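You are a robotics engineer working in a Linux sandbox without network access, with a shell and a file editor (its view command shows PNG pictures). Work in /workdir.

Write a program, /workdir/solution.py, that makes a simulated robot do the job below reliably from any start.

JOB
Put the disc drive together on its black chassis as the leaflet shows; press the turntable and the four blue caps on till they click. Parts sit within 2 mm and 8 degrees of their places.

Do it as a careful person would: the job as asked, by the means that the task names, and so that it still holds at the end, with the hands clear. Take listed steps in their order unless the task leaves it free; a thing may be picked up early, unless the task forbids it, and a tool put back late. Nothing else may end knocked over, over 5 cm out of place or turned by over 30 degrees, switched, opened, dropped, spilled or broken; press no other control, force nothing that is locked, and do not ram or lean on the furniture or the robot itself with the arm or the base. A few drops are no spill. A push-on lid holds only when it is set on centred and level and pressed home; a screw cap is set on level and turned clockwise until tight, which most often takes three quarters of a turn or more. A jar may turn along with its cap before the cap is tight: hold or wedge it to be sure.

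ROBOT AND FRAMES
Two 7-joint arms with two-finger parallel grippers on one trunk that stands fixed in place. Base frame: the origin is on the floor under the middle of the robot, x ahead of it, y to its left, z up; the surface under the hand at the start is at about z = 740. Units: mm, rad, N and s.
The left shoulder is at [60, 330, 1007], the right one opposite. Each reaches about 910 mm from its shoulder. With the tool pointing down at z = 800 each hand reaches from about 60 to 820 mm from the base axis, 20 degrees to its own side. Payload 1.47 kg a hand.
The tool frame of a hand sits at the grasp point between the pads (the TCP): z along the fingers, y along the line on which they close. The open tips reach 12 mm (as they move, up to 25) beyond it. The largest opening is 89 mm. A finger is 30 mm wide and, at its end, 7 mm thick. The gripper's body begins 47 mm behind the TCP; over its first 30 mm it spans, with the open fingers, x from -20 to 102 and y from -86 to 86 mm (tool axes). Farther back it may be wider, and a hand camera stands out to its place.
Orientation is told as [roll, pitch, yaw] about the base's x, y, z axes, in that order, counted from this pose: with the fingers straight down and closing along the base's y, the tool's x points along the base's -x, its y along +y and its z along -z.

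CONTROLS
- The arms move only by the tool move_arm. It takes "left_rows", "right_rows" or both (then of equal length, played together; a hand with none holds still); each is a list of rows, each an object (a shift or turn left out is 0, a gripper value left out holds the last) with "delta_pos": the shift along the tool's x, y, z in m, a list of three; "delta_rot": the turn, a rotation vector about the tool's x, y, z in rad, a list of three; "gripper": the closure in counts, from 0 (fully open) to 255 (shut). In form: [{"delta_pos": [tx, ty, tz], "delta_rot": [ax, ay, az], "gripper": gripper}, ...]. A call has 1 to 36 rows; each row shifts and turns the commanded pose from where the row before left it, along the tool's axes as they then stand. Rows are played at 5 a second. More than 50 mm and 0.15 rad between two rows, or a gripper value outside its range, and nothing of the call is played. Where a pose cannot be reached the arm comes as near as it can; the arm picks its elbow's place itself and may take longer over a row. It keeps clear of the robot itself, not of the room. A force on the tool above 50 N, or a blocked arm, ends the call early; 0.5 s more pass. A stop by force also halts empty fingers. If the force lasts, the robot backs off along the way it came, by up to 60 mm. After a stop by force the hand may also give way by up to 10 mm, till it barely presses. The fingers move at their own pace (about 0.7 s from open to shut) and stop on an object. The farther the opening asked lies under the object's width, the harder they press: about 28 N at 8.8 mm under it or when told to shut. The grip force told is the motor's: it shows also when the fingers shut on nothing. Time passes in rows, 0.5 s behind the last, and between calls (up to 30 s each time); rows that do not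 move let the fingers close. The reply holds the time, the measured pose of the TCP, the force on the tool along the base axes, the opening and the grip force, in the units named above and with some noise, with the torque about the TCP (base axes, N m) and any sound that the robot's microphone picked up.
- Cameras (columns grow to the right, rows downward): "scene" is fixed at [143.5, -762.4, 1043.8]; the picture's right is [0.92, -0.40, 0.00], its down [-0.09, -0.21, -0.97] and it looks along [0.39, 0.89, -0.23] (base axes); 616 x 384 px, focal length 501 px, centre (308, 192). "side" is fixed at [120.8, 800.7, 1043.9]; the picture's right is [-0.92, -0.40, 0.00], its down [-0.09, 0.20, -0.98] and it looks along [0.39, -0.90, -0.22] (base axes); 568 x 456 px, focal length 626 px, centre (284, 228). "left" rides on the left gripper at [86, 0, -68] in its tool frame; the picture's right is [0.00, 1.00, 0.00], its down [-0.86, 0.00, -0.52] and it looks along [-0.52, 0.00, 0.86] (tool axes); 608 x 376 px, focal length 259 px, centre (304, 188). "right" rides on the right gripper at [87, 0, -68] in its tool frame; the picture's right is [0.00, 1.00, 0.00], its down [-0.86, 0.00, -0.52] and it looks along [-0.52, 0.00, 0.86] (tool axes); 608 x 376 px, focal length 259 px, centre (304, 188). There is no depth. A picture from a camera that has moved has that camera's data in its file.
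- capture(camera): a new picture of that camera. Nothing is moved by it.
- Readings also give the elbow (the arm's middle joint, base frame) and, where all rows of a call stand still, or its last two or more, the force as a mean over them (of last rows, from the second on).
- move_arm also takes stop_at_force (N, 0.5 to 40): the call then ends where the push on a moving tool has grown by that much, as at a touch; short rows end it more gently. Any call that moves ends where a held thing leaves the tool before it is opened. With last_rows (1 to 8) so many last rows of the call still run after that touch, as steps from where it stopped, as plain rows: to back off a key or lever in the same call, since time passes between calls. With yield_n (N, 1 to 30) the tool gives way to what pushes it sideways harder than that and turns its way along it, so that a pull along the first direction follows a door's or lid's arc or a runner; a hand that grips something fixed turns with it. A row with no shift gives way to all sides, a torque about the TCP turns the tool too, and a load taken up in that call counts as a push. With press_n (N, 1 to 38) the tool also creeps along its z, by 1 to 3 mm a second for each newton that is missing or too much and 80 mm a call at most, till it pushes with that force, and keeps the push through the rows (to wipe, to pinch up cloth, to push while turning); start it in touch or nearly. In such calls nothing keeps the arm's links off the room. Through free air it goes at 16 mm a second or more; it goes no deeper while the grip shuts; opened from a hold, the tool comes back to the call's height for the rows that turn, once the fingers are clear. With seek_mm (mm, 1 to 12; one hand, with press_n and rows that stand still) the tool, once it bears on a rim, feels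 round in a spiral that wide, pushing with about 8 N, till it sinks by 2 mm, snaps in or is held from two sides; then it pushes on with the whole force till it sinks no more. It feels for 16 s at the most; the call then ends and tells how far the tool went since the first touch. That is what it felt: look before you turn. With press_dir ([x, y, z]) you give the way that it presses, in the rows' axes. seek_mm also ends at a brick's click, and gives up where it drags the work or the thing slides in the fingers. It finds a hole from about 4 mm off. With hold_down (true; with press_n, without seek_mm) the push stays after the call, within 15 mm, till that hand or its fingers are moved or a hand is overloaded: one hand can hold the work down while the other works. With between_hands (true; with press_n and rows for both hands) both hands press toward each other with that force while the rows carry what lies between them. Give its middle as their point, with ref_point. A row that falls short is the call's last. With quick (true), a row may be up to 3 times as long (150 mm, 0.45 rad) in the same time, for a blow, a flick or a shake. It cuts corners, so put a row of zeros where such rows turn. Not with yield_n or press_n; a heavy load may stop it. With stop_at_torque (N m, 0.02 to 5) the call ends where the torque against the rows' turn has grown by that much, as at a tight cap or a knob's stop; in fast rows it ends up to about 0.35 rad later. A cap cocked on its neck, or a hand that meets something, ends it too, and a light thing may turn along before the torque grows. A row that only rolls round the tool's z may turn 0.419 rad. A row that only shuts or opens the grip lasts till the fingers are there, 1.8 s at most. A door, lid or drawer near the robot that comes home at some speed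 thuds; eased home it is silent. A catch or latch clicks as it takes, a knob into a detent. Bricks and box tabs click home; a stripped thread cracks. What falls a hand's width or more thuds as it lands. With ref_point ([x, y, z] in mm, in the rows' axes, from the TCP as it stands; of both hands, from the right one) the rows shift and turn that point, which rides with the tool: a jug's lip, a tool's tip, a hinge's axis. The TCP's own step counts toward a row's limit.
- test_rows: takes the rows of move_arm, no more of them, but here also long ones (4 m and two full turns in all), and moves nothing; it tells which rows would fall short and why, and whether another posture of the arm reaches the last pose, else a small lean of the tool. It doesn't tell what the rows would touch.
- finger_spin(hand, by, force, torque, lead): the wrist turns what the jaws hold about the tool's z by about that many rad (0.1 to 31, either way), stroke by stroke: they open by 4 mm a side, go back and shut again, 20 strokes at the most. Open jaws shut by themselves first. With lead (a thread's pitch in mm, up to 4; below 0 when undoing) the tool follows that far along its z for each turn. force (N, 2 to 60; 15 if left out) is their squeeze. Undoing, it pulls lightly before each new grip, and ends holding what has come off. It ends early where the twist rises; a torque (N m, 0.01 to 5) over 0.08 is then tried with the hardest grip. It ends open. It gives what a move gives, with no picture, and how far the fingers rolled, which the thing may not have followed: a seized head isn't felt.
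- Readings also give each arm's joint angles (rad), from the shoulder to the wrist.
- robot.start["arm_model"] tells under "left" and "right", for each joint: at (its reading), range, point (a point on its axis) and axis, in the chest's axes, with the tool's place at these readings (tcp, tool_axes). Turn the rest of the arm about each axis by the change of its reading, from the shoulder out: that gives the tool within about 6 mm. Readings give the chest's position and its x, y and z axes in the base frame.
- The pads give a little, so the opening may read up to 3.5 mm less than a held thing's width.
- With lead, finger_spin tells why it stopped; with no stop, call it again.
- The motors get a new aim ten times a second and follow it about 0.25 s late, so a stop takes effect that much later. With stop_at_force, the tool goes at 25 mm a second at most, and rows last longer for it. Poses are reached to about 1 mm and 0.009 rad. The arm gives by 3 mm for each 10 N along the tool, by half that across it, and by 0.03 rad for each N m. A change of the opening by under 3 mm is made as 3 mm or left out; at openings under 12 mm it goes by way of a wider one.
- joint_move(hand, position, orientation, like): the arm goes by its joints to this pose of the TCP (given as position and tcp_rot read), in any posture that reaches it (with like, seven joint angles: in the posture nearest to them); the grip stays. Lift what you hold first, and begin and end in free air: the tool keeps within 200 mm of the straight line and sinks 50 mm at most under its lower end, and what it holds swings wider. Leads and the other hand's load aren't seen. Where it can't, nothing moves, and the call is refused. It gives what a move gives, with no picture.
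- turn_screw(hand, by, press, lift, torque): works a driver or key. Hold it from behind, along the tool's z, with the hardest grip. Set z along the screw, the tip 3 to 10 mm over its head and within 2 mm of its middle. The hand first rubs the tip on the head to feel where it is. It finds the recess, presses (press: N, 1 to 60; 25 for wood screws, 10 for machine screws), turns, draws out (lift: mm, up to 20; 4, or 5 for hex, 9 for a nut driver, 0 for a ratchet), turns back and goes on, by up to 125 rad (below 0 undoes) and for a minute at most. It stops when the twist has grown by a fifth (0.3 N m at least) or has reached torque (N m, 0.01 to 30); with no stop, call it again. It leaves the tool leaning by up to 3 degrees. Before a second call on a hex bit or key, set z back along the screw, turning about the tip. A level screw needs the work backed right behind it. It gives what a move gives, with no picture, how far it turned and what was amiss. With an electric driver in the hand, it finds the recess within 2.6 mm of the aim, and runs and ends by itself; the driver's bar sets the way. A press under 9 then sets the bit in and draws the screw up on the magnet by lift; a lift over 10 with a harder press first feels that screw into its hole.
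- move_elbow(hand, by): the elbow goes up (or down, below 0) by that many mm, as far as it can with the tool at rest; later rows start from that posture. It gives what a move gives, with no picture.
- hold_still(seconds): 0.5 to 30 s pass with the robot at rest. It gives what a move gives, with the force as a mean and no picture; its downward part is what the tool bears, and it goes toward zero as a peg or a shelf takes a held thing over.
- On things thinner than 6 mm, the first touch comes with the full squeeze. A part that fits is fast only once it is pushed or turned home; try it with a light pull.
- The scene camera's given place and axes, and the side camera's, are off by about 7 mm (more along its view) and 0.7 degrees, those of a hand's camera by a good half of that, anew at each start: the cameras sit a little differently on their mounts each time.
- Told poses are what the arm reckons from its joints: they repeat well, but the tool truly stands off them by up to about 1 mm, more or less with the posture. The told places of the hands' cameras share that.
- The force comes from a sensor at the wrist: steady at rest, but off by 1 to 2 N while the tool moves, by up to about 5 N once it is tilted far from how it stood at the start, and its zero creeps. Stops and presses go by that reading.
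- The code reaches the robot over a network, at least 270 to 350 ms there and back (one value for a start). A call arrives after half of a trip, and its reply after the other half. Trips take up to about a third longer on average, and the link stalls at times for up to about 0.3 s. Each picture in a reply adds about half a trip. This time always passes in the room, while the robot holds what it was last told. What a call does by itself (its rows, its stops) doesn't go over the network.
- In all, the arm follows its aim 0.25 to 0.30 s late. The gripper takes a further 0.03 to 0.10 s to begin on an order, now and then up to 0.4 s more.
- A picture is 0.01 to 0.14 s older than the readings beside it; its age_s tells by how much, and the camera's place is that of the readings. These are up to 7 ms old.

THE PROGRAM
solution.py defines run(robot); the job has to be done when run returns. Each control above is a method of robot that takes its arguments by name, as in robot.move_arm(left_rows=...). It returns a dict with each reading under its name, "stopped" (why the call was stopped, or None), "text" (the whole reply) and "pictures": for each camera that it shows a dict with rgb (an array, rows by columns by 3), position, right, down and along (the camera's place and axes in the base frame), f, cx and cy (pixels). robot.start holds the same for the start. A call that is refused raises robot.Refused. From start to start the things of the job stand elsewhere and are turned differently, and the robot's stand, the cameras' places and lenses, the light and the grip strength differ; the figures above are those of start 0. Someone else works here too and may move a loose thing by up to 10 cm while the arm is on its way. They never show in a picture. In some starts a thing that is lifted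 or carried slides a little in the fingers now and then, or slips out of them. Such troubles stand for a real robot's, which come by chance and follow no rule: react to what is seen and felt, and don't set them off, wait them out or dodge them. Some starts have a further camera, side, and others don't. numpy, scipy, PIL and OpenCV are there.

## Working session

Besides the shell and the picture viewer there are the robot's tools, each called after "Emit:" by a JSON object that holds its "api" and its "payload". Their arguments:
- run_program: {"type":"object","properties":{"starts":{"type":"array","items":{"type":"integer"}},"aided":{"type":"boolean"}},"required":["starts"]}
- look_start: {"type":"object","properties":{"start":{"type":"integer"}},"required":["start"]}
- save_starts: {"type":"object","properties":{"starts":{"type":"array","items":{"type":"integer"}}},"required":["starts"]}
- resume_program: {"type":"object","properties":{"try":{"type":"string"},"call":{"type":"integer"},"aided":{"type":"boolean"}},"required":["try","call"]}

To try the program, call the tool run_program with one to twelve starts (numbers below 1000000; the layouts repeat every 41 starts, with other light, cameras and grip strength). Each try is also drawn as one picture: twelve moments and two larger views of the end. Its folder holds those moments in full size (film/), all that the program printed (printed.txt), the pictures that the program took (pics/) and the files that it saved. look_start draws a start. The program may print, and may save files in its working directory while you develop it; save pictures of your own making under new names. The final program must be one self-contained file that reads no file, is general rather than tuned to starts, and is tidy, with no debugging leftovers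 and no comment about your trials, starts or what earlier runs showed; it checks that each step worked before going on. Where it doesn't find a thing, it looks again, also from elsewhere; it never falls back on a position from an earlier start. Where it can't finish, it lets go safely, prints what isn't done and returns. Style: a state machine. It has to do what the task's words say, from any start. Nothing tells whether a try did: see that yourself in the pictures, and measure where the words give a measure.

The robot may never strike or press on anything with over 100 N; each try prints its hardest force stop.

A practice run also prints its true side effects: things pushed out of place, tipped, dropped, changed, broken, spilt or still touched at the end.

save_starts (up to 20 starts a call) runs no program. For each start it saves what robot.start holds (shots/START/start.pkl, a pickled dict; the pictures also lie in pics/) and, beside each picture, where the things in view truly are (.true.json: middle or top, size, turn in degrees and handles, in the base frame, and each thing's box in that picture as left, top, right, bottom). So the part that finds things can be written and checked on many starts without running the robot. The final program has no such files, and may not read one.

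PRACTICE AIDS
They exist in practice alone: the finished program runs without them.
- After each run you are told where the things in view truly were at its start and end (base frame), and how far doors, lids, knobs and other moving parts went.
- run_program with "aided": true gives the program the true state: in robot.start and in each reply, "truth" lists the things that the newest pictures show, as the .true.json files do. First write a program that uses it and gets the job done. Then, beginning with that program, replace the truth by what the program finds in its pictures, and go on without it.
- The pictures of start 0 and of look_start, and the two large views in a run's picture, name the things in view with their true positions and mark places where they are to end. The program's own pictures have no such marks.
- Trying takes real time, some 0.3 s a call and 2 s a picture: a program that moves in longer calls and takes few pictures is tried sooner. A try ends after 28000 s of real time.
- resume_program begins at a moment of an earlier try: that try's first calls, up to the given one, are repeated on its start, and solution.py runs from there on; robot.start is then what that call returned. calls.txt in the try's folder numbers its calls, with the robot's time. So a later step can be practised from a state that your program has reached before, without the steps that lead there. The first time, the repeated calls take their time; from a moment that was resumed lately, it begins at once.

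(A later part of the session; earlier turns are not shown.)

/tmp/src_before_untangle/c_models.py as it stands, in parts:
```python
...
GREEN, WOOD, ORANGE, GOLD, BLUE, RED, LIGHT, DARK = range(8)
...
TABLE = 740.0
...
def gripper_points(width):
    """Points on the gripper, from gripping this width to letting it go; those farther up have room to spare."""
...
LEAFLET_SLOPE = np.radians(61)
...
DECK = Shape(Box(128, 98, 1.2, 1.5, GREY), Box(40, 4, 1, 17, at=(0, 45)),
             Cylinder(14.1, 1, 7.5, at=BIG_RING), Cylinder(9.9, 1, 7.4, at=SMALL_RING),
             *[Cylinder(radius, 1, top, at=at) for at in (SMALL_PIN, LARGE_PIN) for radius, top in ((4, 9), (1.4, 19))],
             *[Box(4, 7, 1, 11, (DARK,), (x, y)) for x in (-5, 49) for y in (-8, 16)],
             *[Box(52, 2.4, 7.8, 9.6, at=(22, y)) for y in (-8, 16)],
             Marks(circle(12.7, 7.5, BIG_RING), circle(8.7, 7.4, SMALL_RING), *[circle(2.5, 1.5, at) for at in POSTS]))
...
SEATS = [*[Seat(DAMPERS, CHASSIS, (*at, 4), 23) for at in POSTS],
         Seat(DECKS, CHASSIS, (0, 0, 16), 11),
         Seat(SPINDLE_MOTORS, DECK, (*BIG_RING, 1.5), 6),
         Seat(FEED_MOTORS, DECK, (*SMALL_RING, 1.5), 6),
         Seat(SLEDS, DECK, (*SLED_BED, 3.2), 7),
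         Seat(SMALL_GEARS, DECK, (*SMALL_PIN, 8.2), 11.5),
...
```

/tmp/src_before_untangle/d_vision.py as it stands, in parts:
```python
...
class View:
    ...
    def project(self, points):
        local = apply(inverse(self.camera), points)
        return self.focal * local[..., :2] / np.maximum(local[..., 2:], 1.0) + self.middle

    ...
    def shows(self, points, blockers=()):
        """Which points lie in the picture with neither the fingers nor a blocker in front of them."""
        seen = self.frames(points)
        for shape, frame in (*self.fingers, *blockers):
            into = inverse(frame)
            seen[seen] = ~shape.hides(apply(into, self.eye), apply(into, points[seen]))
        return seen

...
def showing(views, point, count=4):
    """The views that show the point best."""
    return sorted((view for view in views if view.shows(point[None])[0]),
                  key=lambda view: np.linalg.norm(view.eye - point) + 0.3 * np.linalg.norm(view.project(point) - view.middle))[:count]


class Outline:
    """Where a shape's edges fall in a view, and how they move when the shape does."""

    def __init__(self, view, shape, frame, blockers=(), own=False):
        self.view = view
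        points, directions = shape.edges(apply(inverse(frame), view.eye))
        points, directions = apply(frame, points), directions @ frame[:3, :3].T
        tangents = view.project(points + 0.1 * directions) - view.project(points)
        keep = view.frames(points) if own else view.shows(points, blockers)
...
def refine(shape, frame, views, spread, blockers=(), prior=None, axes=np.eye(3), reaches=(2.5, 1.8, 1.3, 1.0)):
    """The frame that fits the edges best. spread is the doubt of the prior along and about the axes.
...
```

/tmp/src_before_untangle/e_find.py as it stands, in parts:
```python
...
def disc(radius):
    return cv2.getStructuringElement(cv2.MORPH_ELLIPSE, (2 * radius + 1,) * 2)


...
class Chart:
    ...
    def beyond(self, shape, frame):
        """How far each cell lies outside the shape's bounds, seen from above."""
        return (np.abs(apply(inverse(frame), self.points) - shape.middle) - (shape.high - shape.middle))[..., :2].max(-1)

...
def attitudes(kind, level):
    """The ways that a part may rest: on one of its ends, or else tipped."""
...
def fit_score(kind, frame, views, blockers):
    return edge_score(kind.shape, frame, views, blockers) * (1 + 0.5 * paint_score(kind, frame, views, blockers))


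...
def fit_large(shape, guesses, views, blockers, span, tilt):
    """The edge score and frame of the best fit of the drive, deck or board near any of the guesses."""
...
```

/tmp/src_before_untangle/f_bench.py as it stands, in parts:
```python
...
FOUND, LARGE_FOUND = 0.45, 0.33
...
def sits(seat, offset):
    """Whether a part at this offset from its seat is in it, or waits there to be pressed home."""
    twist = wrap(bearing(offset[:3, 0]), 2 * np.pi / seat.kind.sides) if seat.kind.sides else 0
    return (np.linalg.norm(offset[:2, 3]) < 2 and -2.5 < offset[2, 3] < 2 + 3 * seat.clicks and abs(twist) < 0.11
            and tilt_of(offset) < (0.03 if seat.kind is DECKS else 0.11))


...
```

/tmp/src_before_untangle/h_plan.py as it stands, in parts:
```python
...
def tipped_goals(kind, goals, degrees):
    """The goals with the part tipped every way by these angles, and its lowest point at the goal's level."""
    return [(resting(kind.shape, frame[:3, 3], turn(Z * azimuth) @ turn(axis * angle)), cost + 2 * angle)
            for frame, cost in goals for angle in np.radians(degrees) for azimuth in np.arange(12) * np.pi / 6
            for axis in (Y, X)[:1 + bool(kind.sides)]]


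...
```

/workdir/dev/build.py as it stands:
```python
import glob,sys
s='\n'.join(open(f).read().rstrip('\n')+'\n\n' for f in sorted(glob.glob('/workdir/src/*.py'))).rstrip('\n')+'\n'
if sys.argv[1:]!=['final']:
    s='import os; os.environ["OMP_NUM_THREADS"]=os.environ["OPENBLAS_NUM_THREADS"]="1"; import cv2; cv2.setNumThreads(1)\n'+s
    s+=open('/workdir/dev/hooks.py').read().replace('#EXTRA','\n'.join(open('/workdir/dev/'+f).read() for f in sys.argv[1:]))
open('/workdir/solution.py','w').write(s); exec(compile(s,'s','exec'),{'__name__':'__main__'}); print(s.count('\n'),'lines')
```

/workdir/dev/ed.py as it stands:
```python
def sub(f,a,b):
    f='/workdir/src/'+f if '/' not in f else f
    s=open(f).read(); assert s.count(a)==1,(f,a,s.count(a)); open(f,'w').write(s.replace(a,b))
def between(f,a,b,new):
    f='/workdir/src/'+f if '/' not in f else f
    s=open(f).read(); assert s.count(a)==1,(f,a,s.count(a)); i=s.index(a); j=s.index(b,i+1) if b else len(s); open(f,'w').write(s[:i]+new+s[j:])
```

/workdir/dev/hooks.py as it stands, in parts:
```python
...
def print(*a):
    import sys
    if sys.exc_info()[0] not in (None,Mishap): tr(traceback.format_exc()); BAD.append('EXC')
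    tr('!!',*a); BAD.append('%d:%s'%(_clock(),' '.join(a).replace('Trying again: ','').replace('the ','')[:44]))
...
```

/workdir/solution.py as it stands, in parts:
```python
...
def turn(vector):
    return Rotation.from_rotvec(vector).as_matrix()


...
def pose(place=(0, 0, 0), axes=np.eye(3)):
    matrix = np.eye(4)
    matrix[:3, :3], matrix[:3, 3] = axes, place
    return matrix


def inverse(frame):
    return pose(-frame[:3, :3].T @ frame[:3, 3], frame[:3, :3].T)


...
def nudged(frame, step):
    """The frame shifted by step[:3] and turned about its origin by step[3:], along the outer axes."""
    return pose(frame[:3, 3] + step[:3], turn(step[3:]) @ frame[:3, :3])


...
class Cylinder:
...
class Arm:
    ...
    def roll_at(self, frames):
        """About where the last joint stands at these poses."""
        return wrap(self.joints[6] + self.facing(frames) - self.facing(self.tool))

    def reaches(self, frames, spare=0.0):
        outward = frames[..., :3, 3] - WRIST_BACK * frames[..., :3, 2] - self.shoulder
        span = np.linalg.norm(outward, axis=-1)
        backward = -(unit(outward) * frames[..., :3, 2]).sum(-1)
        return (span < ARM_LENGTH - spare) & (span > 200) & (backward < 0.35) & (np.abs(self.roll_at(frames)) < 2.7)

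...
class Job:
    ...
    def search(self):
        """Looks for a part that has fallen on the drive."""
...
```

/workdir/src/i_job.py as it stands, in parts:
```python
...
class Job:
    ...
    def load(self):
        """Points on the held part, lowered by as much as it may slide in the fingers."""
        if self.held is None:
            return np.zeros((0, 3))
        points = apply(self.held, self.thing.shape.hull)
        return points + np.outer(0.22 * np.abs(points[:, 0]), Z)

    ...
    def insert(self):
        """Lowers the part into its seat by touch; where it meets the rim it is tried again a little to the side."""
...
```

```bash
cd /workdir; cat src/e_find* src/f_bench*
```

```text
# ---------------------------------------------------------------- maps, and finding things

MAP_CORNER, MAP_SIZE = np.array([100, -800, 0]), np.array([1100, 1600])


def disc(radius):
    return cv2.getStructuringElement(cv2.MORPH_ELLIPSE, (2 * radius + 1,) * 2)


class Relief:
    """A height map, a millimetre to a cell, with a tight, a snug and a roomy margin."""

    def __init__(self, heights, solids=()):
        self.heights = heights.astype(np.float32)
        for shape, frame in solids:
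            hull, into = apply(frame, shape.hull), inverse(frame)
            (x0, y0), (x1, y1) = self.cells(hull.min(0) - 1), self.cells(hull.max(0) + 2)
            points = lattice(np.arange(x0, x1), np.arange(y0, y1), [TABLE]) + MAP_CORNER
            above = np.array([*hull.mean(0)[:2], 1e5])
            shares = np.minimum(shape.entries(apply(into, above), apply(into, points)).min(0), 1)
            tops = above[2] + shares.reshape(x1 - x0, y1 - y0) * (TABLE - above[2])
            self.heights[x0:x1, y0:y1] = np.maximum(self.heights[x0:x1, y0:y1], tops)
        self.tight, self.snug, self.roomy = (cv2.dilate(self.heights, disc(margin)) for margin in (1, 3, 5))

    @staticmethod
    def cells(points):
        cells = np.clip(np.rint((points - MAP_CORNER)[..., :2]), 0, MAP_SIZE - 1).astype(int)
        return cells[..., 0], cells[..., 1]

    def headroom(self, frames, points):
        """For each frame, how far its lowest point stays above the tight, the snug and the roomy map."""
        placed = points @ frames[..., :3, :3].swapaxes(-1, -2) + frames[..., None, :3, 3]
        cells = self.cells(placed)
        return [(placed[..., 2] - heights[cells]).min(-1) for heights in (self.tight, self.snug, self.roomy)]


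class Chart:
    """For each cell of a map: the share of the views that see each tint just above the given heights."""
    CELL = 2

    def __init__(self, views, heights=np.full(MAP_SIZE, TABLE + 4), blockers=()):
        heights = heights[::self.CELL, ::self.CELL]
        points = lattice(*map(range, heights.shape), [0]) * self.CELL + MAP_CORNER
        points[:, 2] = heights.ravel() + 5
        votes = np.zeros((8, len(points)), np.float32)
        for view in views:
            seen = np.flatnonzero(view.shows(points, blockers))
            votes[view.tints_at(points[seen]), seen] += 1
        self.points = points.reshape(*heights.shape, 3)
        self.shares = (votes / np.maximum(votes.sum(0), 1)).reshape(8, *heights.shape)
        self.bare = self.shares[GREEN] + self.shares[WOOD]
        self.grey = self.shares[LIGHT] + self.shares[DARK]
        self.coloured = self.shares[[ORANGE, GOLD, BLUE, RED]].sum(0)

    def beyond(self, shape, frame):
        """How far each cell lies outside the shape's bounds, seen from above."""
        return (np.abs(apply(inverse(frame), self.points) - shape.middle) - (shape.high - shape.middle))[..., :2].max(-1)

    def best_rectangle(self, worth, size, yaws):
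        """The mean worth in the rectangle that covers most of it, and that rectangle's frame."""
        found = []
        for yaw in yaws:
            outline = cv2.boxPoints(((0, 0), tuple(np.divide(size, self.CELL)), np.degrees(yaw)))
            half = int(np.abs(outline).max()) + 1
            patch = cv2.fillConvexPoly(np.zeros((2 * half + 1,) * 2, np.float32), np.int32(np.rint(outline + half)), 1)
            means = cv2.filter2D(np.float32(worth), -1, patch.T / patch.sum(), borderType=cv2.BORDER_CONSTANT)
            cell = np.unravel_index(means.argmax(), means.shape)
            found.append((means[cell], pose((*self.points[cell][:2], TABLE + 8), turn(Z * yaw))))
        return max(found, key=lambda item: item[0])

    def bench(self, swing=30):
        """Rough frames of the board, whose y points away from the robot, and of the chassis within swing degrees of that."""
        cover, board = self.best_rectangle(self.shares[GREEN] - self.shares[WOOD], BOARD.high[:2] * 2,
                                           np.radians(np.arange(-140, -39, 2)))
        worth = np.where(self.beyond(BOARD, board) < 0, self.grey - 0.2 * self.shares[LIGHT] + self.coloured - self.bare, -1)
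        fill, chassis = self.best_rectangle(worth, CHASSIS.high[:2] * 2,
                                            bearing(board[:3, 0]) + np.radians(np.arange(-swing, swing + 1, 3)))
        require(cover > 0.3 and fill > 0.2, "the board and the chassis are not in sight")
        return board, chassis

    def leaflet(self, board):
        """The frame of the leaflet, which leans back from where the table's wood turns to paper; or None."""
        paper = self.grey - self.bare
        worth = np.where(apply(inverse(board), self.points)[..., 1] > BOARD.high[1],
                         np.roll(paper, -4, 0) - np.roll(paper, 4, 0), 0)
        step, foot = self.best_rectangle(worth * (self.beyond(BOARD, board) < 170), (420, 8),
                                         bearing(board[:3, 0]) + np.radians(np.arange(-16, 17, 1)))
        return foot @ pose((0, -4, -8), turn(X * LEAFLET_SLOPE)) if step > 1 else None

    def free_table(self, board, notch=28):
        """The cells on and near the board where nothing but parts can be; notches this wide in the table's rim count too."""
        beyond = self.beyond(BOARD, board)
        patches, _ = ndimage.label(ndimage.binary_opening(self.bare > 0.6, iterations=2) | (beyond < 32))
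        table = cv2.morphologyEx(np.uint8(patches == patches.flat[beyond.argmin()]), cv2.MORPH_CLOSE, disc(notch // (2 * self.CELL)))
        return (beyond < 140) & ndimage.binary_fill_holes(table)

    def ground(self, board):
        """Heights of the board, the leaflet and the table; what is unknown counts as ever higher farther off."""
        before = apply(inverse(board), self.points)[..., 1] < -BOARD.high[1]
        known = self.free_table(board) | (self.beyond(BOARD, board) < 70) | before & (self.beyond(BOARD, board) < 300)
        heights = TABLE + np.minimum(0.9 * self.CELL * ndimage.distance_transform_edt(~known), 150)
        leaflet = self.leaflet(board)
        stands = [leaflet] if leaflet is not None else [board @ pose((x, 165, -8), turn(X * LEAFLET_SLOPE)) for x in (-90, 90)]
        return Relief(np.kron(heights, np.ones((self.CELL,) * 2)), [(BOARD, board), *[(LEAFLET, frame) for frame in stands]])

    def blobs(self, covered):
        """The place and the tints of each part-sized patch of covered cells."""
        covered = np.uint8(ndimage.binary_fill_holes(covered))
        while (depth := cv2.distanceTransform(covered, cv2.DIST_L2, 5) * self.CELL).max() > 3.5:
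            cell = np.unravel_index(cv2.GaussianBlur(depth, (0, 0), 1.5).argmax(), depth.shape)
            spans = np.linalg.norm((self.points - self.points[cell])[..., :2], axis=2)
            yield self.points[cell], np.flatnonzero(self.shares[:, spans < depth.max()].mean(1) > 0.2)
            covered[spans < 1.45 * depth.max() + 4] = 0


@cache
def attitudes(kind, level):
    """The ways that a part may rest: on one of its ends, or else tipped."""
    rings = ((0, 1), (180, 1)) if level else ((18, 6), (36, 12), (62, 12), (90, 24), (140, 12))
    spins = np.arange(0, 2 * np.pi / kind.sides, np.pi / (12 if level else 6)) if kind.sides else [0]
    return [turn(Z * azimuth) @ turn(Y * np.radians(tilt)) @ turn(Z * (spin - azimuth * (tilt < 50)))
            for tilt, count in rings if tilt <= 90 or not kind.reversible
            for azimuth in np.arange(count) * 2 * np.pi / count for spin in (spins if level or tilt < 50 else spins[::3])]


def fit_score(kind, frame, views, blockers):
    return edge_score(kind.shape, frame, views, blockers) * (1 + 0.5 * paint_score(kind, frame, views, blockers))


def resting(shape, foot, axes):
    """The frame with these axes that has the shape's middle over the foot and its lowest point level with it."""
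    return pose(foot - np.r_[(axes @ shape.middle)[:2], (shape.hull @ axes[2]).min()], axes)


def end_for_end(kind, frame):
    return frame @ pose(Z * sum(kind.holds[0][2:4]), turn(Y * np.pi))


def cap_marks(frame, views, blockers):
    """How much darker than their flanks the groove under a cap's top and the hole in its bottom look."""
    ring, darkness = circle(7, 0)[0], 0
    for middles, across, outward in ((ring + 10.7 * Z, 1.5 * Z, ring / 7), (0 * ring, 0.6 * ring, -Z)):
        depths = []
        for view in views:
            facing = (unit(apply(inverse(frame), view.eye) - middles) * outward).sum(1) > 0.3
            lines = apply(frame, [middles + share * across for share in (-1, -0.3, 0, 0.3, 1)])
            shades = np.log(np.maximum(view.colours_at(view.project(lines)).sum(2), 0) + 20)
            depths += list((shades[[0, 4]].min(0) - shades[1:4].min(0))[facing & view.shows(lines[2], blockers)])
        darkness += sum(depths) / (len(depths) + 10)
    return darkness


def right_way_round(kind, frame, views, blockers):
    """Of the frame and its reverse, the one that explains more of the views: the two ends of some parts look much alike."""
    def gain(frame):
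        if kind is CAPS:
            return cap_marks(frame, views, blockers) + 0.15 * frame[2, 2]
        evidence, count = edge_evidence(kind.shape, frame, views, blockers)
        return evidence - 0.25 * count + 4 * frame[2, 2]
    if kind.reversible:
        return frame if frame[2, 2] > 0 else end_for_end(kind, frame)
    give = 0.1 if abs(frame[2, 2]) < 0.999 else 0.002
    return max(frame, refine(kind.shape, end_for_end(kind, frame), views, (2, 2, 2, give, give, 0.1), blockers), key=gain)


def favour(kind, frame, views, blockers):
    """What settles a doubt between attitudes: most parts stand upright, and a cap shows its groove or its hole."""
    ends = (frame, end_for_end(kind, frame)) if kind is CAPS else ()
    return 0.05 * (tilt_of(frame) < 0.01) + 0.3 * max((cap_marks(end, views, blockers) for end in ends), default=0)


def identify(kinds, foot, views, blockers, span, content=0.78):
    """The best fits (score, kind, frame) of these kinds of part on a foot within span of this one, the best first.
    Tipped attitudes are tried unless a level one scores above content."""
    best = dict.fromkeys(kinds, (-1, None))
    for level in (True, False):
        for kind in kinds:
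            shape = kind.shape
            guesses = [slide(shape, resting(shape, foot, axes), views, span, blockers, depth=5) for axes in attitudes(kind, level)]
            for guess in sorted(guesses, key=lambda frame: -edge_score(shape, frame, views, blockers))[:4]:
                for give in (0.002, 0.15)[not level:]:
                    frame = refine(shape, guess, views, (2, 2, 2, give, give, 0.15), blockers, reaches=(2.5, 2.5, 1.8, 1.3, 1))
                    score = fit_score(kind, frame, views, blockers) + favour(kind, frame, views, blockers)
                    best[kind] = max(best[kind], (score, frame), key=lambda fit: fit[0])
        if max(score for score, _ in best.values()) > content:
            break
    fits = []
    for kind, (score, frame) in best.items():
        frame = right_way_round(kind, frame, views, blockers)
        if not kind.sides:
            frame = pose(frame[:3, 3], turn(Z * bearing(frame[:3, 2])) @ turn(Y * tilt_of(frame)))
        fits.append((score, kind, frame))
    return sorted(fits, key=lambda fit: -fit[0])


def fit_large(shape, guesses, views, blockers, span, tilt):
    """The edge score and frame of the best fit of the drive, deck or board near any of the guesses."""
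    guesses = sorted((slide(shape, guess, views, span, blockers, depth=30 * tilt) for guess in guesses),
                     key=lambda frame: -edge_score(shape, frame, views, blockers))
    fits = [refine(shape, guess, views, (4, 4, 0.3 + 30 * tilt, tilt, tilt, 0.04), blockers, reaches=(5, 3.5, 2.5, 1.8, 1.3, 1))
            for guess in guesses[:3]]
    return max(((edge_score(shape, frame, views, blockers), frame) for frame in fits), key=lambda fit: fit[0])


def fit_deck(guesses, views, blockers, slopes=(0.1,)):
    tilts = [np.zeros(3), *[slope * heading(angle) for slope in slopes for angle in np.arange(6) * np.pi / 3]]
    return fit_large(DECK, [nudged(guess, np.r_[0, 0, 0, tilt]) for guess in guesses for tilt in tilts], views, blockers, 7, 0.1)
# ---------------------------------------------------------------- what is known of the bench

FOUND, LARGE_FOUND = 0.45, 0.33


@dataclass(eq=False)
class Thing:
    """A loose part: the kinds that it may be, the likeliest first, and its frame."""
    kinds: list
    frame: np.ndarray

    @property
    def shape(self):
        return self.kinds[0].shape

    @property
    def middle(self):
        return apply(self.frame, self.shape.middle)

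    def overlaps(self, other):
        """Whether the two can only be one and the same."""
        return DECKS not in self.kinds + other.kinds and np.linalg.norm(self.middle - other.middle) < 11


def levelled(frame, height=TABLE + 8):
    """The frame as it would lie flat on the board, or at another height."""
    return pose((*frame[:2, 3], height), turn(Z * bearing(frame[:3, 0])))


def footing(point, height):
    """A point at this height; one that is about as low as the board is put midway between board and table."""
    return np.r_[point[:2], height if height > TABLE + 11 else TABLE + 4]


def sits(seat, offset):
    """Whether a part at this offset from its seat is in it, or waits there to be pressed home."""
    twist = wrap(bearing(offset[:3, 0]), 2 * np.pi / seat.kind.sides) if seat.kind.sides else 0
    return (np.linalg.norm(offset[:2, 3]) < 2 and -2.5 < offset[2, 3] < 2 + 3 * seat.clicks and abs(twist) < 0.11
            and tilt_of(offset) < (0.03 if seat.kind is DECKS else 0.11))


def seated(seat, target, views, blockers):
    """The frame of the part that the views show sitting level in the seat at the target, or None."""
    shape = seat.kind.shape
    frame = slide(shape, shifted(target, 2 * seat.clicks * Z), views, 1.5, blockers, depth=2.7)
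    frame = refine(shape, frame, views, (1, 1, 1, 0.002, 0.002, 0.05), blockers, reaches=(2, 1.3, 1))
    return frame if sits(seat, inverse(target) @ frame) and fit_score(seat.kind, frame, views, blockers) > FOUND + 0.05 else None


class Bench:
    """The board, the drive as far as it is built (each seat's part in the chassis's frame) and the loose things."""

    def __init__(self, chart):
        self.board, self.chassis = chart.bench()
        self.ground = chart.ground(self.board)
        self.built, self.things, self.drive_in_place = {}, [], True

    def drive(self):
        return [(CHASSIS, self.chassis), *[(seat.kind.shape, self.chassis @ offset) for seat, offset in self.built.items()]]

    def solids(self, without=None):
        return self.drive() + [(thing.shape, thing.frame) for thing in self.things if thing is not without]

    def relief(self, without=None):
        return Relief(self.ground.heights, self.solids(without))

    def frame_of(self, seat):
        return dict(self.drive())[seat.base] @ pose(seat.place)

    def unfastened(self):
        return [seat for seat in SEATS if seat in self.built and seat.kind in (FEED_MOTORS, SLEDS, SMALL_GEARS, LARGE_GEARS)]

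    def on_drive(self, point):
        return (np.abs(apply(inverse(self.chassis), point)[:2]) < CHASSIS.high[:2]).all()

    def built_in(self, kind, frame):
        """Whether a fit only shows a part that already sits in the drive."""
        return any(np.linalg.norm(apply(self.chassis @ offset, seat.kind.shape.middle) - apply(frame, kind.shape.middle)) < 7
                   for seat, offset in self.built.items() if seat.kind is not DECKS)

    def follow_drive(self, views, blockers=(), guesses=()):
        whole = Shape(*[Placed(shape, inverse(self.chassis) @ frame) for shape, frame in self.drive()])
        guesses = [spun(levelled(guess), yaw) for guess in (self.chassis, *guesses) for yaw in (-0.05, -0.025, 0, 0.025, 0.05)]
        score, chassis = fit_large(whole, guesses, views, blockers, 8, 0.002)
        self.drive_in_place = score > LARGE_FOUND
        require(self.drive_in_place, "the chassis is not where it was")
        self.chassis = chassis

    def locate(self, seat, views, blockers):
        """The seat's frame as these views show it: first the whole drive is fitted, then the part that bears the seat."""
        self.follow_drive(views, blockers)
        blockers = [*blockers, *[solid for solid in self.drive() if solid[0] is not seat.base]]
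        return refine(seat.base, dict(self.drive())[seat.base], views, (1, 1, 0.3, 0.003, 0.003, 0.02), blockers,
                      reaches=(2, 1.3, 1)) @ pose(seat.place)

    def lacking(self):
        """The kinds of part of which fewer are known than are still needed."""
        return Counter(seat.kind for seat in SEATS if seat not in self.built) - Counter(thing.kinds[0] for thing in self.things)

    def take_stock(self, views):
        """Finds the board, the drive and all loose things anew."""
        chart, decked = Chart(views), any(seat.kind is DECKS for seat in self.built)
        board, chassis = chart.bench(90 if decked else 30)
        self.board = levelled(fit_large(BOARD, [board], views, (), 6, 0.002)[1])
        self.ground, self.things = chart.ground(self.board), []
        self.follow_drive(showing(views, chassis[:3, 3] + 30 * Z), guesses=[chassis, spun(chassis, np.pi)][:1 + decked])
        if not decked:
            self.find_deck(chart, views, chart.free_table(self.board))
        self.find_parts(views, (chart.free_table(self.board), chart.free_table(self.board, notch=88)))

    def find_parts(self, views, regions):
        """Goes through the regions, each wider than the last, as long as a part is lacking."""
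        solids, heights = self.solids(), self.relief().heights
        chart, floors = Chart(views, heights, solids), cv2.erode(heights, disc(3))
        raised = cv2.dilate(np.uint8(heights > TABLE + 9), disc(5))[::chart.CELL, ::chart.CELL]
        covered = chart.coloured + chart.grey * (raised == 0) > 0.5
        known = [(seat.kind, self.frame_of(seat)[:3, 3]) for seat in self.built]
        for point, tints in (blob for region in regions if self.lacking() for blob in chart.blobs(region & covered)):
            kinds = [kind for kind in SMALL_KINDS if set(kind.tints) & set(tints)]
            if kinds and not any(kind in kinds and np.linalg.norm((place - point)[:2]) < 12 for kind, place in known):
                foot = footing(point, floors[Relief.cells(point)])
                fits = identify(kinds, foot, showing(views, foot + 10 * Z), solids, 6, content=0.6)
                thing = Thing([kind for _, kind, _ in fits], fits[0][2])
                if fits[0][0] > FOUND - 0.1 and not any(thing.overlaps(other) for other in self.things):
                    self.things.append(thing)
                    known.append((thing.kinds[0], thing.middle))

    def find_deck(self, chart, views, free):
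        worth = np.where(chart.beyond(CHASSIS, self.chassis) > 3, chart.grey, chart.shares[LIGHT]) * free - chart.bare
        _, flat = chart.best_rectangle(worth, DECK.high[:2] * 2, np.radians(np.arange(0, 180, 4)))
        fits = []
        for height in (3, 11, 19, 27):
            guesses = [shifted(spun(flat, spin), Z * height) for spin in (0, np.pi)]
            fits.append(fit_deck(guesses, showing(views, flat[:3, 3]), (), (0.1,) if height < 10 else (0.12, 0.26)))
            if fits[-1][0] > 0.52:
                break
        score, frame = max(fits, key=lambda fit: fit[0])
        if score > LARGE_FOUND:
            self.things.append(Thing([DECKS], frame))

    def recognise(self, thing, views):
        """Settles from close views what the thing is and how it lies. False if it is not there."""
        blockers = self.solids(thing)
        if thing.kinds == [DECKS]:
            score, thing.frame = fit_deck([thing.frame], views, blockers)
            return score > LARGE_FOUND
        fits, foot = [], footing(thing.middle, apply(thing.frame, thing.shape.hull)[:, 2].min())
        for height in (0, 9, 18, 27) if self.on_drive(foot) else (0,):
            fits += identify(thing.kinds, foot + Z * height, views, blockers, 6)
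            score, kind, frame = max(fits, key=lambda fit: fit[0])
            if score > FOUND + 0.15:
                break
        if score < FOUND or self.built_in(kind, frame):
            return False
        floor = self.ground.heights[Relief.cells(frame[:3, 3])]
        if tilt_of(frame) < 0.04 and abs(frame[2, 3] - floor) < 2.5:
            frame = refine(kind.shape, levelled(frame, floor), views, (2, 2, 0.03, 0.002, 0.002, 0.05), blockers)
        thing.kinds, thing.frame = [kind], frame
        return True

    def confirm(self, seat, thing, target, views):
        """Whether the views bear out that the thing, which is thought to be at the target, sits level in its seat."""
        if np.linalg.norm((thing.frame - target)[:3, 3]) > 6 or seat.kind is DECKS:
            return False
        frame = seated(seat, target, views, self.solids(thing))
        if frame is not None:
            thing.kinds, thing.frame = [seat.kind], frame
        return frame is not None

    def still_sits(self, seat, views):
        blockers = [solid for solid in self.solids() if solid[0] is not seat.kind.shape]
        return seated(seat, self.frame_of(seat), views, blockers) is not None

    def search_drive(self, kind, views, near):
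        """Looks all over the drive, beginning near a point, for a part whose colour does not show it up there."""
        floors, fits = cv2.erode(self.relief().heights, disc(3)), []
        tiles = apply(self.chassis, lattice(np.arange(-66, 67, 22), np.arange(-50, 51, 20), [0]))
        for tile in sorted(tiles, key=lambda tile: np.linalg.norm(tile - near)):
            foot = np.r_[tile[:2], floors[Relief.cells(tile)] + 3]
            score, _, frame = identify([kind], foot, views, self.solids(), 11, content=0.6)[0]
            in_sight = edge_evidence(kind.shape, frame, views, self.solids())[1] > 20 * len(views)
            fits.append((score if in_sight and not self.built_in(kind, frame) else 0, frame))
            if fits[-1][0] > 0.6:
                break
        score, frame = max(fits, key=lambda fit: fit[0])
        require(score > FOUND, f"no {kind.name} is in sight")
        self.things.append(Thing([kind], frame))

    def clearings(self, thing):
        """Frames on the board, or for the deck also on the table, with free room around; the handiest first."""
        shape, large = thing.shape, thing.kinds == [DECKS]
        reach = shape.high + (10 if large else 26)
        footprint = lattice(*[np.linspace(-size, size, int(size / 3)) for size in reach[:2]], [0])
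        handy = np.array([self.board[0, 3] - 100, 0.3 * thing.middle[1], 0])
        places = sorted(apply(self.board, lattice(np.arange(-300, 301, 20), np.arange(-240, 101, 20), [0])),
                        key=lambda place: np.linalg.norm((place - handy)[:2]))
        relief = self.relief(thing)
        for yaw in np.arange(4 if large else 2 if thing.kinds[0].sides else 1) * np.pi / 2:
            taken = []
            for place in places:
                frame = spun(pose(place, self.board[:3, :3]), yaw)
                heights = relief.roomy[relief.cells(apply(frame, footprint))]
                if (np.ptp(heights) < 1.5 and heights.max() < TABLE + 10 and (heights.min() > TABLE + 6 or large and place[0] > 440)
                        and all(np.linalg.norm(place - other) > 70 for other in taken) and len(taken) < 4):
                    taken.append(place)
                    yield pose((*place[:2], np.median(heights)), frame[:3, :3]), 0.15 * len(taken)
```

```bash
cd /workdir; ls shots/3 shots/3/pics; python - <<'E'
import json,glob,collections
K=collections.Counter()
for f in glob.glob('shots/*/pics/*.true.json'):
    d=json.load(open(f))
    T=d if isinstance(d,list) else d.get('things',d)
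    for t in T:
        K[(t['name'],tuple(sorted(t.keys())))]+=1
for k,v in sorted(K.items()): print(k,v)
E
ls /tmp/*.png | head -30
```

```text
shots/3:
pics
start.pkl

shots/3/pics:
000_left.json
000_left.png
000_left.true.json
000_right.json
000_right.png
000_right.true.json
000_scene.json
000_scene.png
000_scene.true.json
000_side.json
000_side.png
000_side.true.json
('drive chassis', ('box', 'centre', 'foot_top_z', 'name', 'size', 'tilt', 'yaw')) 16
('feed motor', ('box', 'centre', 'foot_top_z', 'name', 'size', 'tilt', 'yaw')) 154
('feed motor', ('centre', 'foot_top_z', 'name', 'size', 'tilt', 'yaw')) 10
('green antistatic board', ('box', 'centre', 'foot_top_z', 'name', 'size', 'tilt', 'yaw')) 136
('large gear', ('box', 'centre', 'foot_top_z', 'name', 'size', 'tilt', 'yaw')) 156
('large gear', ('centre', 'foot_top_z', 'name', 'size', 'tilt', 'yaw')) 8
('laser sled', ('box', 'centre', 'foot_top_z', 'name', 'size', 'tilt', 'yaw')) 153
('laser sled', ('centre', 'foot_top_z', 'name', 'size', 'tilt', 'yaw')) 11
('retaining cap', ('box', 'centre', 'foot_top_z', 'name', 'size', 'tilt', 'yaw')) 622
('retaining cap', ('centre', 'foot_top_z', 'name', 'size', 'tilt', 'yaw')) 34
('rubber damper', ('box', 'centre', 'foot_top_z', 'name', 'size', 'tilt', 'yaw')) 600
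('rubber damper', ('centre', 'foot_top_z', 'name', 'size', 'tilt', 'yaw')) 56
('small gear', ('box', 'centre', 'foot_top_z', 'name', 'size', 'tilt', 'yaw')) 153
('small gear', ('centre', 'foot_top_z', 'name', 'size', 'tilt', 'yaw')) 11
('spindle motor', ('box', 'centre', 'foot_top_z', 'name', 'size', 'tilt', 'yaw')) 157
('spindle motor', ('centre', 'foot_top_z', 'name', 'size', 'tilt', 'yaw')) 7
('steel deck', ('box', 'centre', 'foot_top_z', 'name', 'size', 'tilt', 'yaw')) 156
('steel deck', ('centre', 'foot_top_z', 'name', 'size', 'tilt', 'yaw')) 8
('turntable', ('box', 'centre', 'foot_top_z', 'name', 'size', 'tilt', 'yaw')) 155
('turntable', ('centre', 'foot_top_z', 'name', 'size', 'tilt', 'yaw')) 9
('yellow duster', ('box', 'centre', 'corners', 'lies_open', 'name', 'own_corners', 'top_z')) 9
('yellow duster', ('centre', 'corners', 'lies_open', 'name', 'own_corners', 'top_z')) 3
/tmp/a.png
/tmp/a1.0.png
/tmp/a2.2.png
/tmp/b.png
/tmp/c.png
/tmp/l.png
```

View /tmp/l.png

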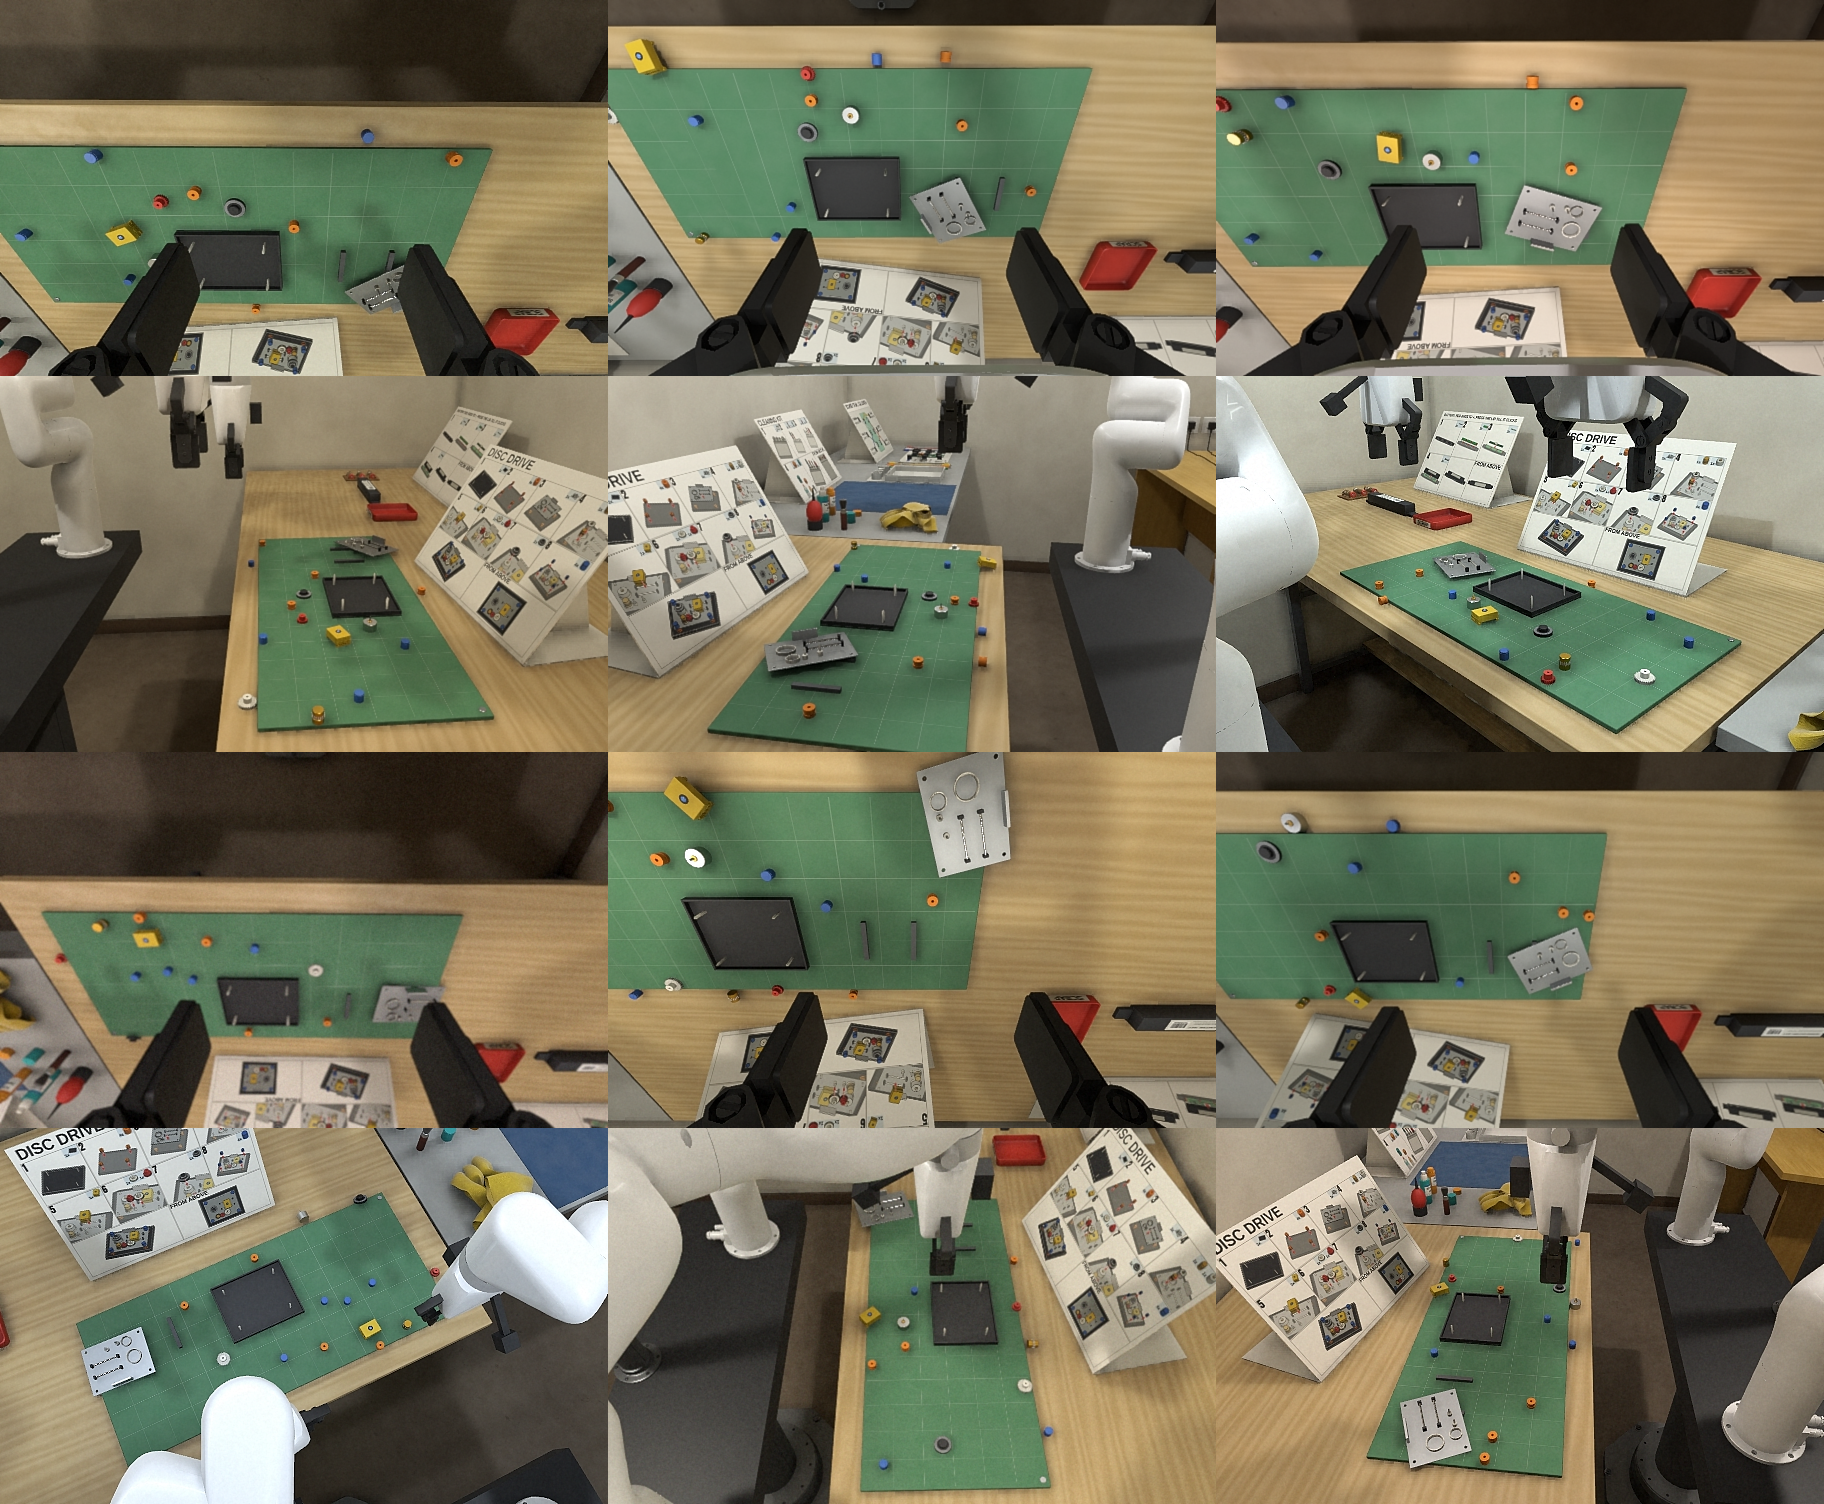

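```bash
cd /workdir; python dev/build.py && timeout 500 python dev/fake.py 19 0 1 2>&1 | tail -5; python dev/build.py final; python - <<'E'
import ast,re,collections
s=open('solution.py').read(); t=ast.parse(s)
words=collections.Counter(re.findall(r'[A-Za-z_]\w*',s))
for n in ast.walk(t):
    if isinstance(n,(ast.FunctionDef,ast.ClassDef)) and words[n.name]<2: print('unused def',n.name)
    if isinstance(n,ast.Name) and isinstance(n.ctx,ast.Store) and words[n.id]<2: print('unused name',n.id)
    if isinstance(n,ast.Attribute) and isinstance(n.ctx,ast.Store) and words[n.attr]<2: print('unused attr',n.attr)
print(max(map(len,s.splitlines())), sum(len(l)>130 for l in s.splitlines()))
print([l for l in s.splitlines() if re.search(r'truth|open\(|pickle|print\(',l)])
print([l for l in s.splitlines() if '#' in l and '-----' not in l])
E
```

```text
1815 lines
924:The drive is assembled. real 182 cpu 181
19 clock 924 undone []
1692 lines
unused def __len__
134 6
['                print(f"Trying again: {mishap}.")', '        print(f"Not done: {\', \'.join(missing)}." if missing else "The drive is assembled.")']
[]
```

```bash
cd /workdir; awk 'length>126{print FILENAME":"FNR": "$0}' src/*
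```

```text
src/c_models.py:62: SPINDLE_MOTOR = Shape(Cylinder(11.8, 0, 15.2, (*GREY, GREEN, WOOD)), Cylinder(4, 14, 16.5, (GOLD, WOOD)), Cylinder(1.4, 15, 24.5))
src/d_vision.py:89:                   key=lambda view: np.linalg.norm(view.eye - point) + 0.3 * np.linalg.norm(view.project(point) - view.middle))[:count]
src/e_find.py:94:         table = cv2.morphologyEx(np.uint8(patches == patches.flat[beyond.argmin()]), cv2.MORPH_CLOSE, disc(notch // (2 * self.CELL)))
src/e_find.py:103:         stands = [leaflet] if leaflet is not None else [board @ pose((x, 165, -8), turn(X * LEAFLET_SLOPE)) for x in (-90, 90)]
src/e_find.py:179:             guesses = [slide(shape, resting(shape, foot, axes), views, span, blockers, depth=5) for axes in attitudes(kind, level)]
src/e_find.py:182:                     frame = refine(shape, guess, views, (2, 2, 2, give, give, 0.15), blockers, reaches=(2.5, 2.5, 1.8, 1.3, 1))
src/e_find.py:200:     fits = [refine(shape, guess, views, (4, 4, 0.3 + 30 * tilt, tilt, tilt, 0.04), blockers, reaches=(5, 3.5, 2.5, 1.8, 1.3, 1))
src/e_find.py:207:     return fit_large(DECK, [nudged(guess, np.r_[0, 0, 0, tilt]) for guess in guesses for tilt in tilts], views, blockers, 7, 0.1)
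src/f_bench.py:47:     return frame if sits(seat, inverse(target) @ frame) and fit_score(seat.kind, frame, views, blockers) > FOUND + 0.05 else None
src/f_bench.py:83:         guesses = [spun(levelled(guess), yaw) for guess in (self.chassis, *guesses) for yaw in (-0.05, -0.025, 0, 0.025, 0.05)]
src/f_bench.py:98:         return Counter(seat.kind for seat in SEATS if seat not in self.built) - Counter(thing.kinds[0] for thing in self.things)
src/f_bench.py:203:                 if (np.ptp(heights) < 1.5 and heights.max() < TABLE + 10 and (heights.min() > TABLE + 6 or large and place[0] > 440)
src/h_plan.py:50:         costs[able] = (np.where(tight > 1.2, 0, np.inf) + 1.3 * (snug < 1.8) + 0.4 * (roomy < 2.4) + 4 * np.abs(tools[:, 2, 1])
src/i_job.py:43:         points = np.vstack([gripper_points(arm.opening), gripper_points(arm.opening if opening is None else opening), self.load()])
src/i_job.py:160:         found.sort(key=lambda thing: np.linalg.norm(thing.middle - self.arm.shoulder) + 1000 * (thing.kinds[0] is not self.seat.kind)
src/i_job.py:209:         return [clearings, *[tipped_goals(self.seat.kind, clearings, degrees) for degrees in ((12, 20, 28), (90,), (102, 114))]]
```

```bash
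cd /workdir; cat > /tmp/e.py <<'E'
import sys; sys.path.insert(0,'dev')
from ed import *
sub('c_models.py','Cylinder(4, 14, 16.5, (GOLD, WOOD)), Cylinder(1.4, 15, 24.5))','Cylinder(4, 14, 16.5, (GOLD, WOOD)),\n                      Cylinder(1.4, 15, 24.5))')
between('d_vision.py','    return sorted((view for view in views if view.shows(point[None])[0]),','class Outline','''    def remoteness(view):
        return np.linalg.norm(view.eye - point) + 0.3 * np.linalg.norm(view.project(point) - view.middle)
    return sorted((view for view in views if view.shows(point[None])[0]), key=remoteness)[:count]


''')
sub('e_find.py','''        table = cv2.morphologyEx(np.uint8(patches == patches.flat[beyond.argmin()]), cv2.MORPH_CLOSE, disc(notch // (2 * self.CELL)))
''','''        table = np.uint8(patches == patches.flat[beyond.argmin()])
        table = cv2.morphologyEx(table, cv2.MORPH_CLOSE, disc(notch // (2 * self.CELL)))
''')
sub('e_find.py','''        stands = [leaflet] if leaflet is not None else [board @ pose((x, 165, -8), turn(X * LEAFLET_SLOPE)) for x in (-90, 90)]
''','''        nearest_stands = [board @ pose((x, 165, -8), turn(X * LEAFLET_SLOPE)) for x in (-90, 90)]
        stands = nearest_stands if leaflet is None else [leaflet]
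''')
sub('e_find.py','blockers, depth=5) for axes in attitudes(kind, level)]','blockers, depth=5)\n                       for axes in attitudes(kind, level)]')
sub('e_find.py','(2, 2, 2, give, give, 0.15), blockers, reaches','(2, 2, 2, give, give, 0.15), blockers,\n                                   reaches')
sub('e_find.py','''    fits = [refine(shape, guess, views, (4, 4, 0.3 + 30 * tilt, tilt, tilt, 0.04), blockers, reaches=(5, 3.5, 2.5, 1.8, 1.3, 1))
            for guess in guesses[:3]]
''','''    spread = (4, 4, 0.3 + 30 * tilt, tilt, tilt, 0.04)
    fits = [refine(shape, guess, views, spread, blockers, reaches=(5, 3.5, 2.5, 1.8, 1.3, 1)) for guess in guesses[:3]]
''')
sub('e_find.py','''    return fit_large(DECK, [nudged(guess, np.r_[0, 0, 0, tilt]) for guess in guesses for tilt in tilts], views, blockers, 7, 0.1)
''','''    tilted = [nudged(guess, np.r_[0, 0, 0, tilt]) for guess in guesses for tilt in tilts]
    return fit_large(DECK, tilted, views, blockers, 7, 0.1)
''')
sub('f_bench.py','''    return frame if sits(seat, inverse(target) @ frame) and fit_score(seat.kind, frame, views, blockers) > FOUND + 0.05 else None
''','''    seen = fit_score(seat.kind, frame, views, blockers) > FOUND + 0.05
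    return frame if seen and sits(seat, inverse(target) @ frame) else None
''')
sub('f_bench.py','for yaw in (-0.05, -0.025, 0, 0.025, 0.05)]','for yaw in np.linspace(-0.05, 0.05, 5)]')
sub('f_bench.py','''        return Counter(seat.kind for seat in SEATS if seat not in self.built) - Counter(thing.kinds[0] for thing in self.things)
''','''        needed = Counter(seat.kind for seat in SEATS if seat not in self.built)
        return needed - Counter(thing.kinds[0] for thing in self.things)
''')
sub('f_bench.py','''                if (np.ptp(heights) < 1.5 and heights.max() < TABLE + 10 and (heights.min() > TABLE + 6 or large and place[0] > 440)
''','''                flat = np.ptp(heights) < 1.5 and heights.max() < TABLE + 10
                if (flat and (heights.min() > TABLE + 6 or large and place[0] > 440)
''')
sub('h_plan.py','''0.4 * (roomy < 2.4) + 4 * np.abs(tools[:, 2, 1])
                       + 1 + tools[:, 2, 2] + 0.3 * ~arm.reaches(tools, 25) + 0.4 * (np.abs(arm.roll_at(tools)) > 2.3)
''','''0.4 * (roomy < 2.4)
                       + 4 * np.abs(tools[:, 2, 1]) + 1 + tools[:, 2, 2]
                       + 0.3 * ~arm.reaches(tools, 25) + 0.4 * (np.abs(arm.roll_at(tools)) > 2.3)
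''')
sub('i_job.py','''        points = np.vstack([gripper_points(arm.opening), gripper_points(arm.opening if opening is None else opening), self.load()])
''','''        openings = (arm.opening, arm.opening if opening is None else opening)
        points = np.vstack([*map(gripper_points, openings), self.load()])
''')
sub('i_job.py','''self.arm.shoulder) + 1000 * (thing.kinds[0] is not self.seat.kind)
                   - 1000''','''self.arm.shoulder)
                   + 1000 * (thing.kinds[0] is not self.seat.kind) - 1000''')
sub('i_job.py','''        return [clearings, *[tipped_goals(self.seat.kind, clearings, degrees) for degrees in ((12, 20, 28), (90,), (102, 114))]]
''','''        tilts = ((12, 20, 28), (90,), (102, 114))
        return [clearings, *[tipped_goals(self.seat.kind, clearings, degrees) for degrees in tilts]]
''')
E
python /tmp/e.py && python dev/build.py && timeout 500 python dev/fake.py 16 0 1 2>&1 | tail -3; python dev/build.py final; md5sum solution.py; cp solution.py /workdir/dev/final_v1.py
```

```text
1828 lines
891:The drive is assembled. real 187 cpu 184
16 clock 891 undone []
1705 lines
7538f0d48ce1ba2c57f6acac4dc5a5a7  solution.py
```

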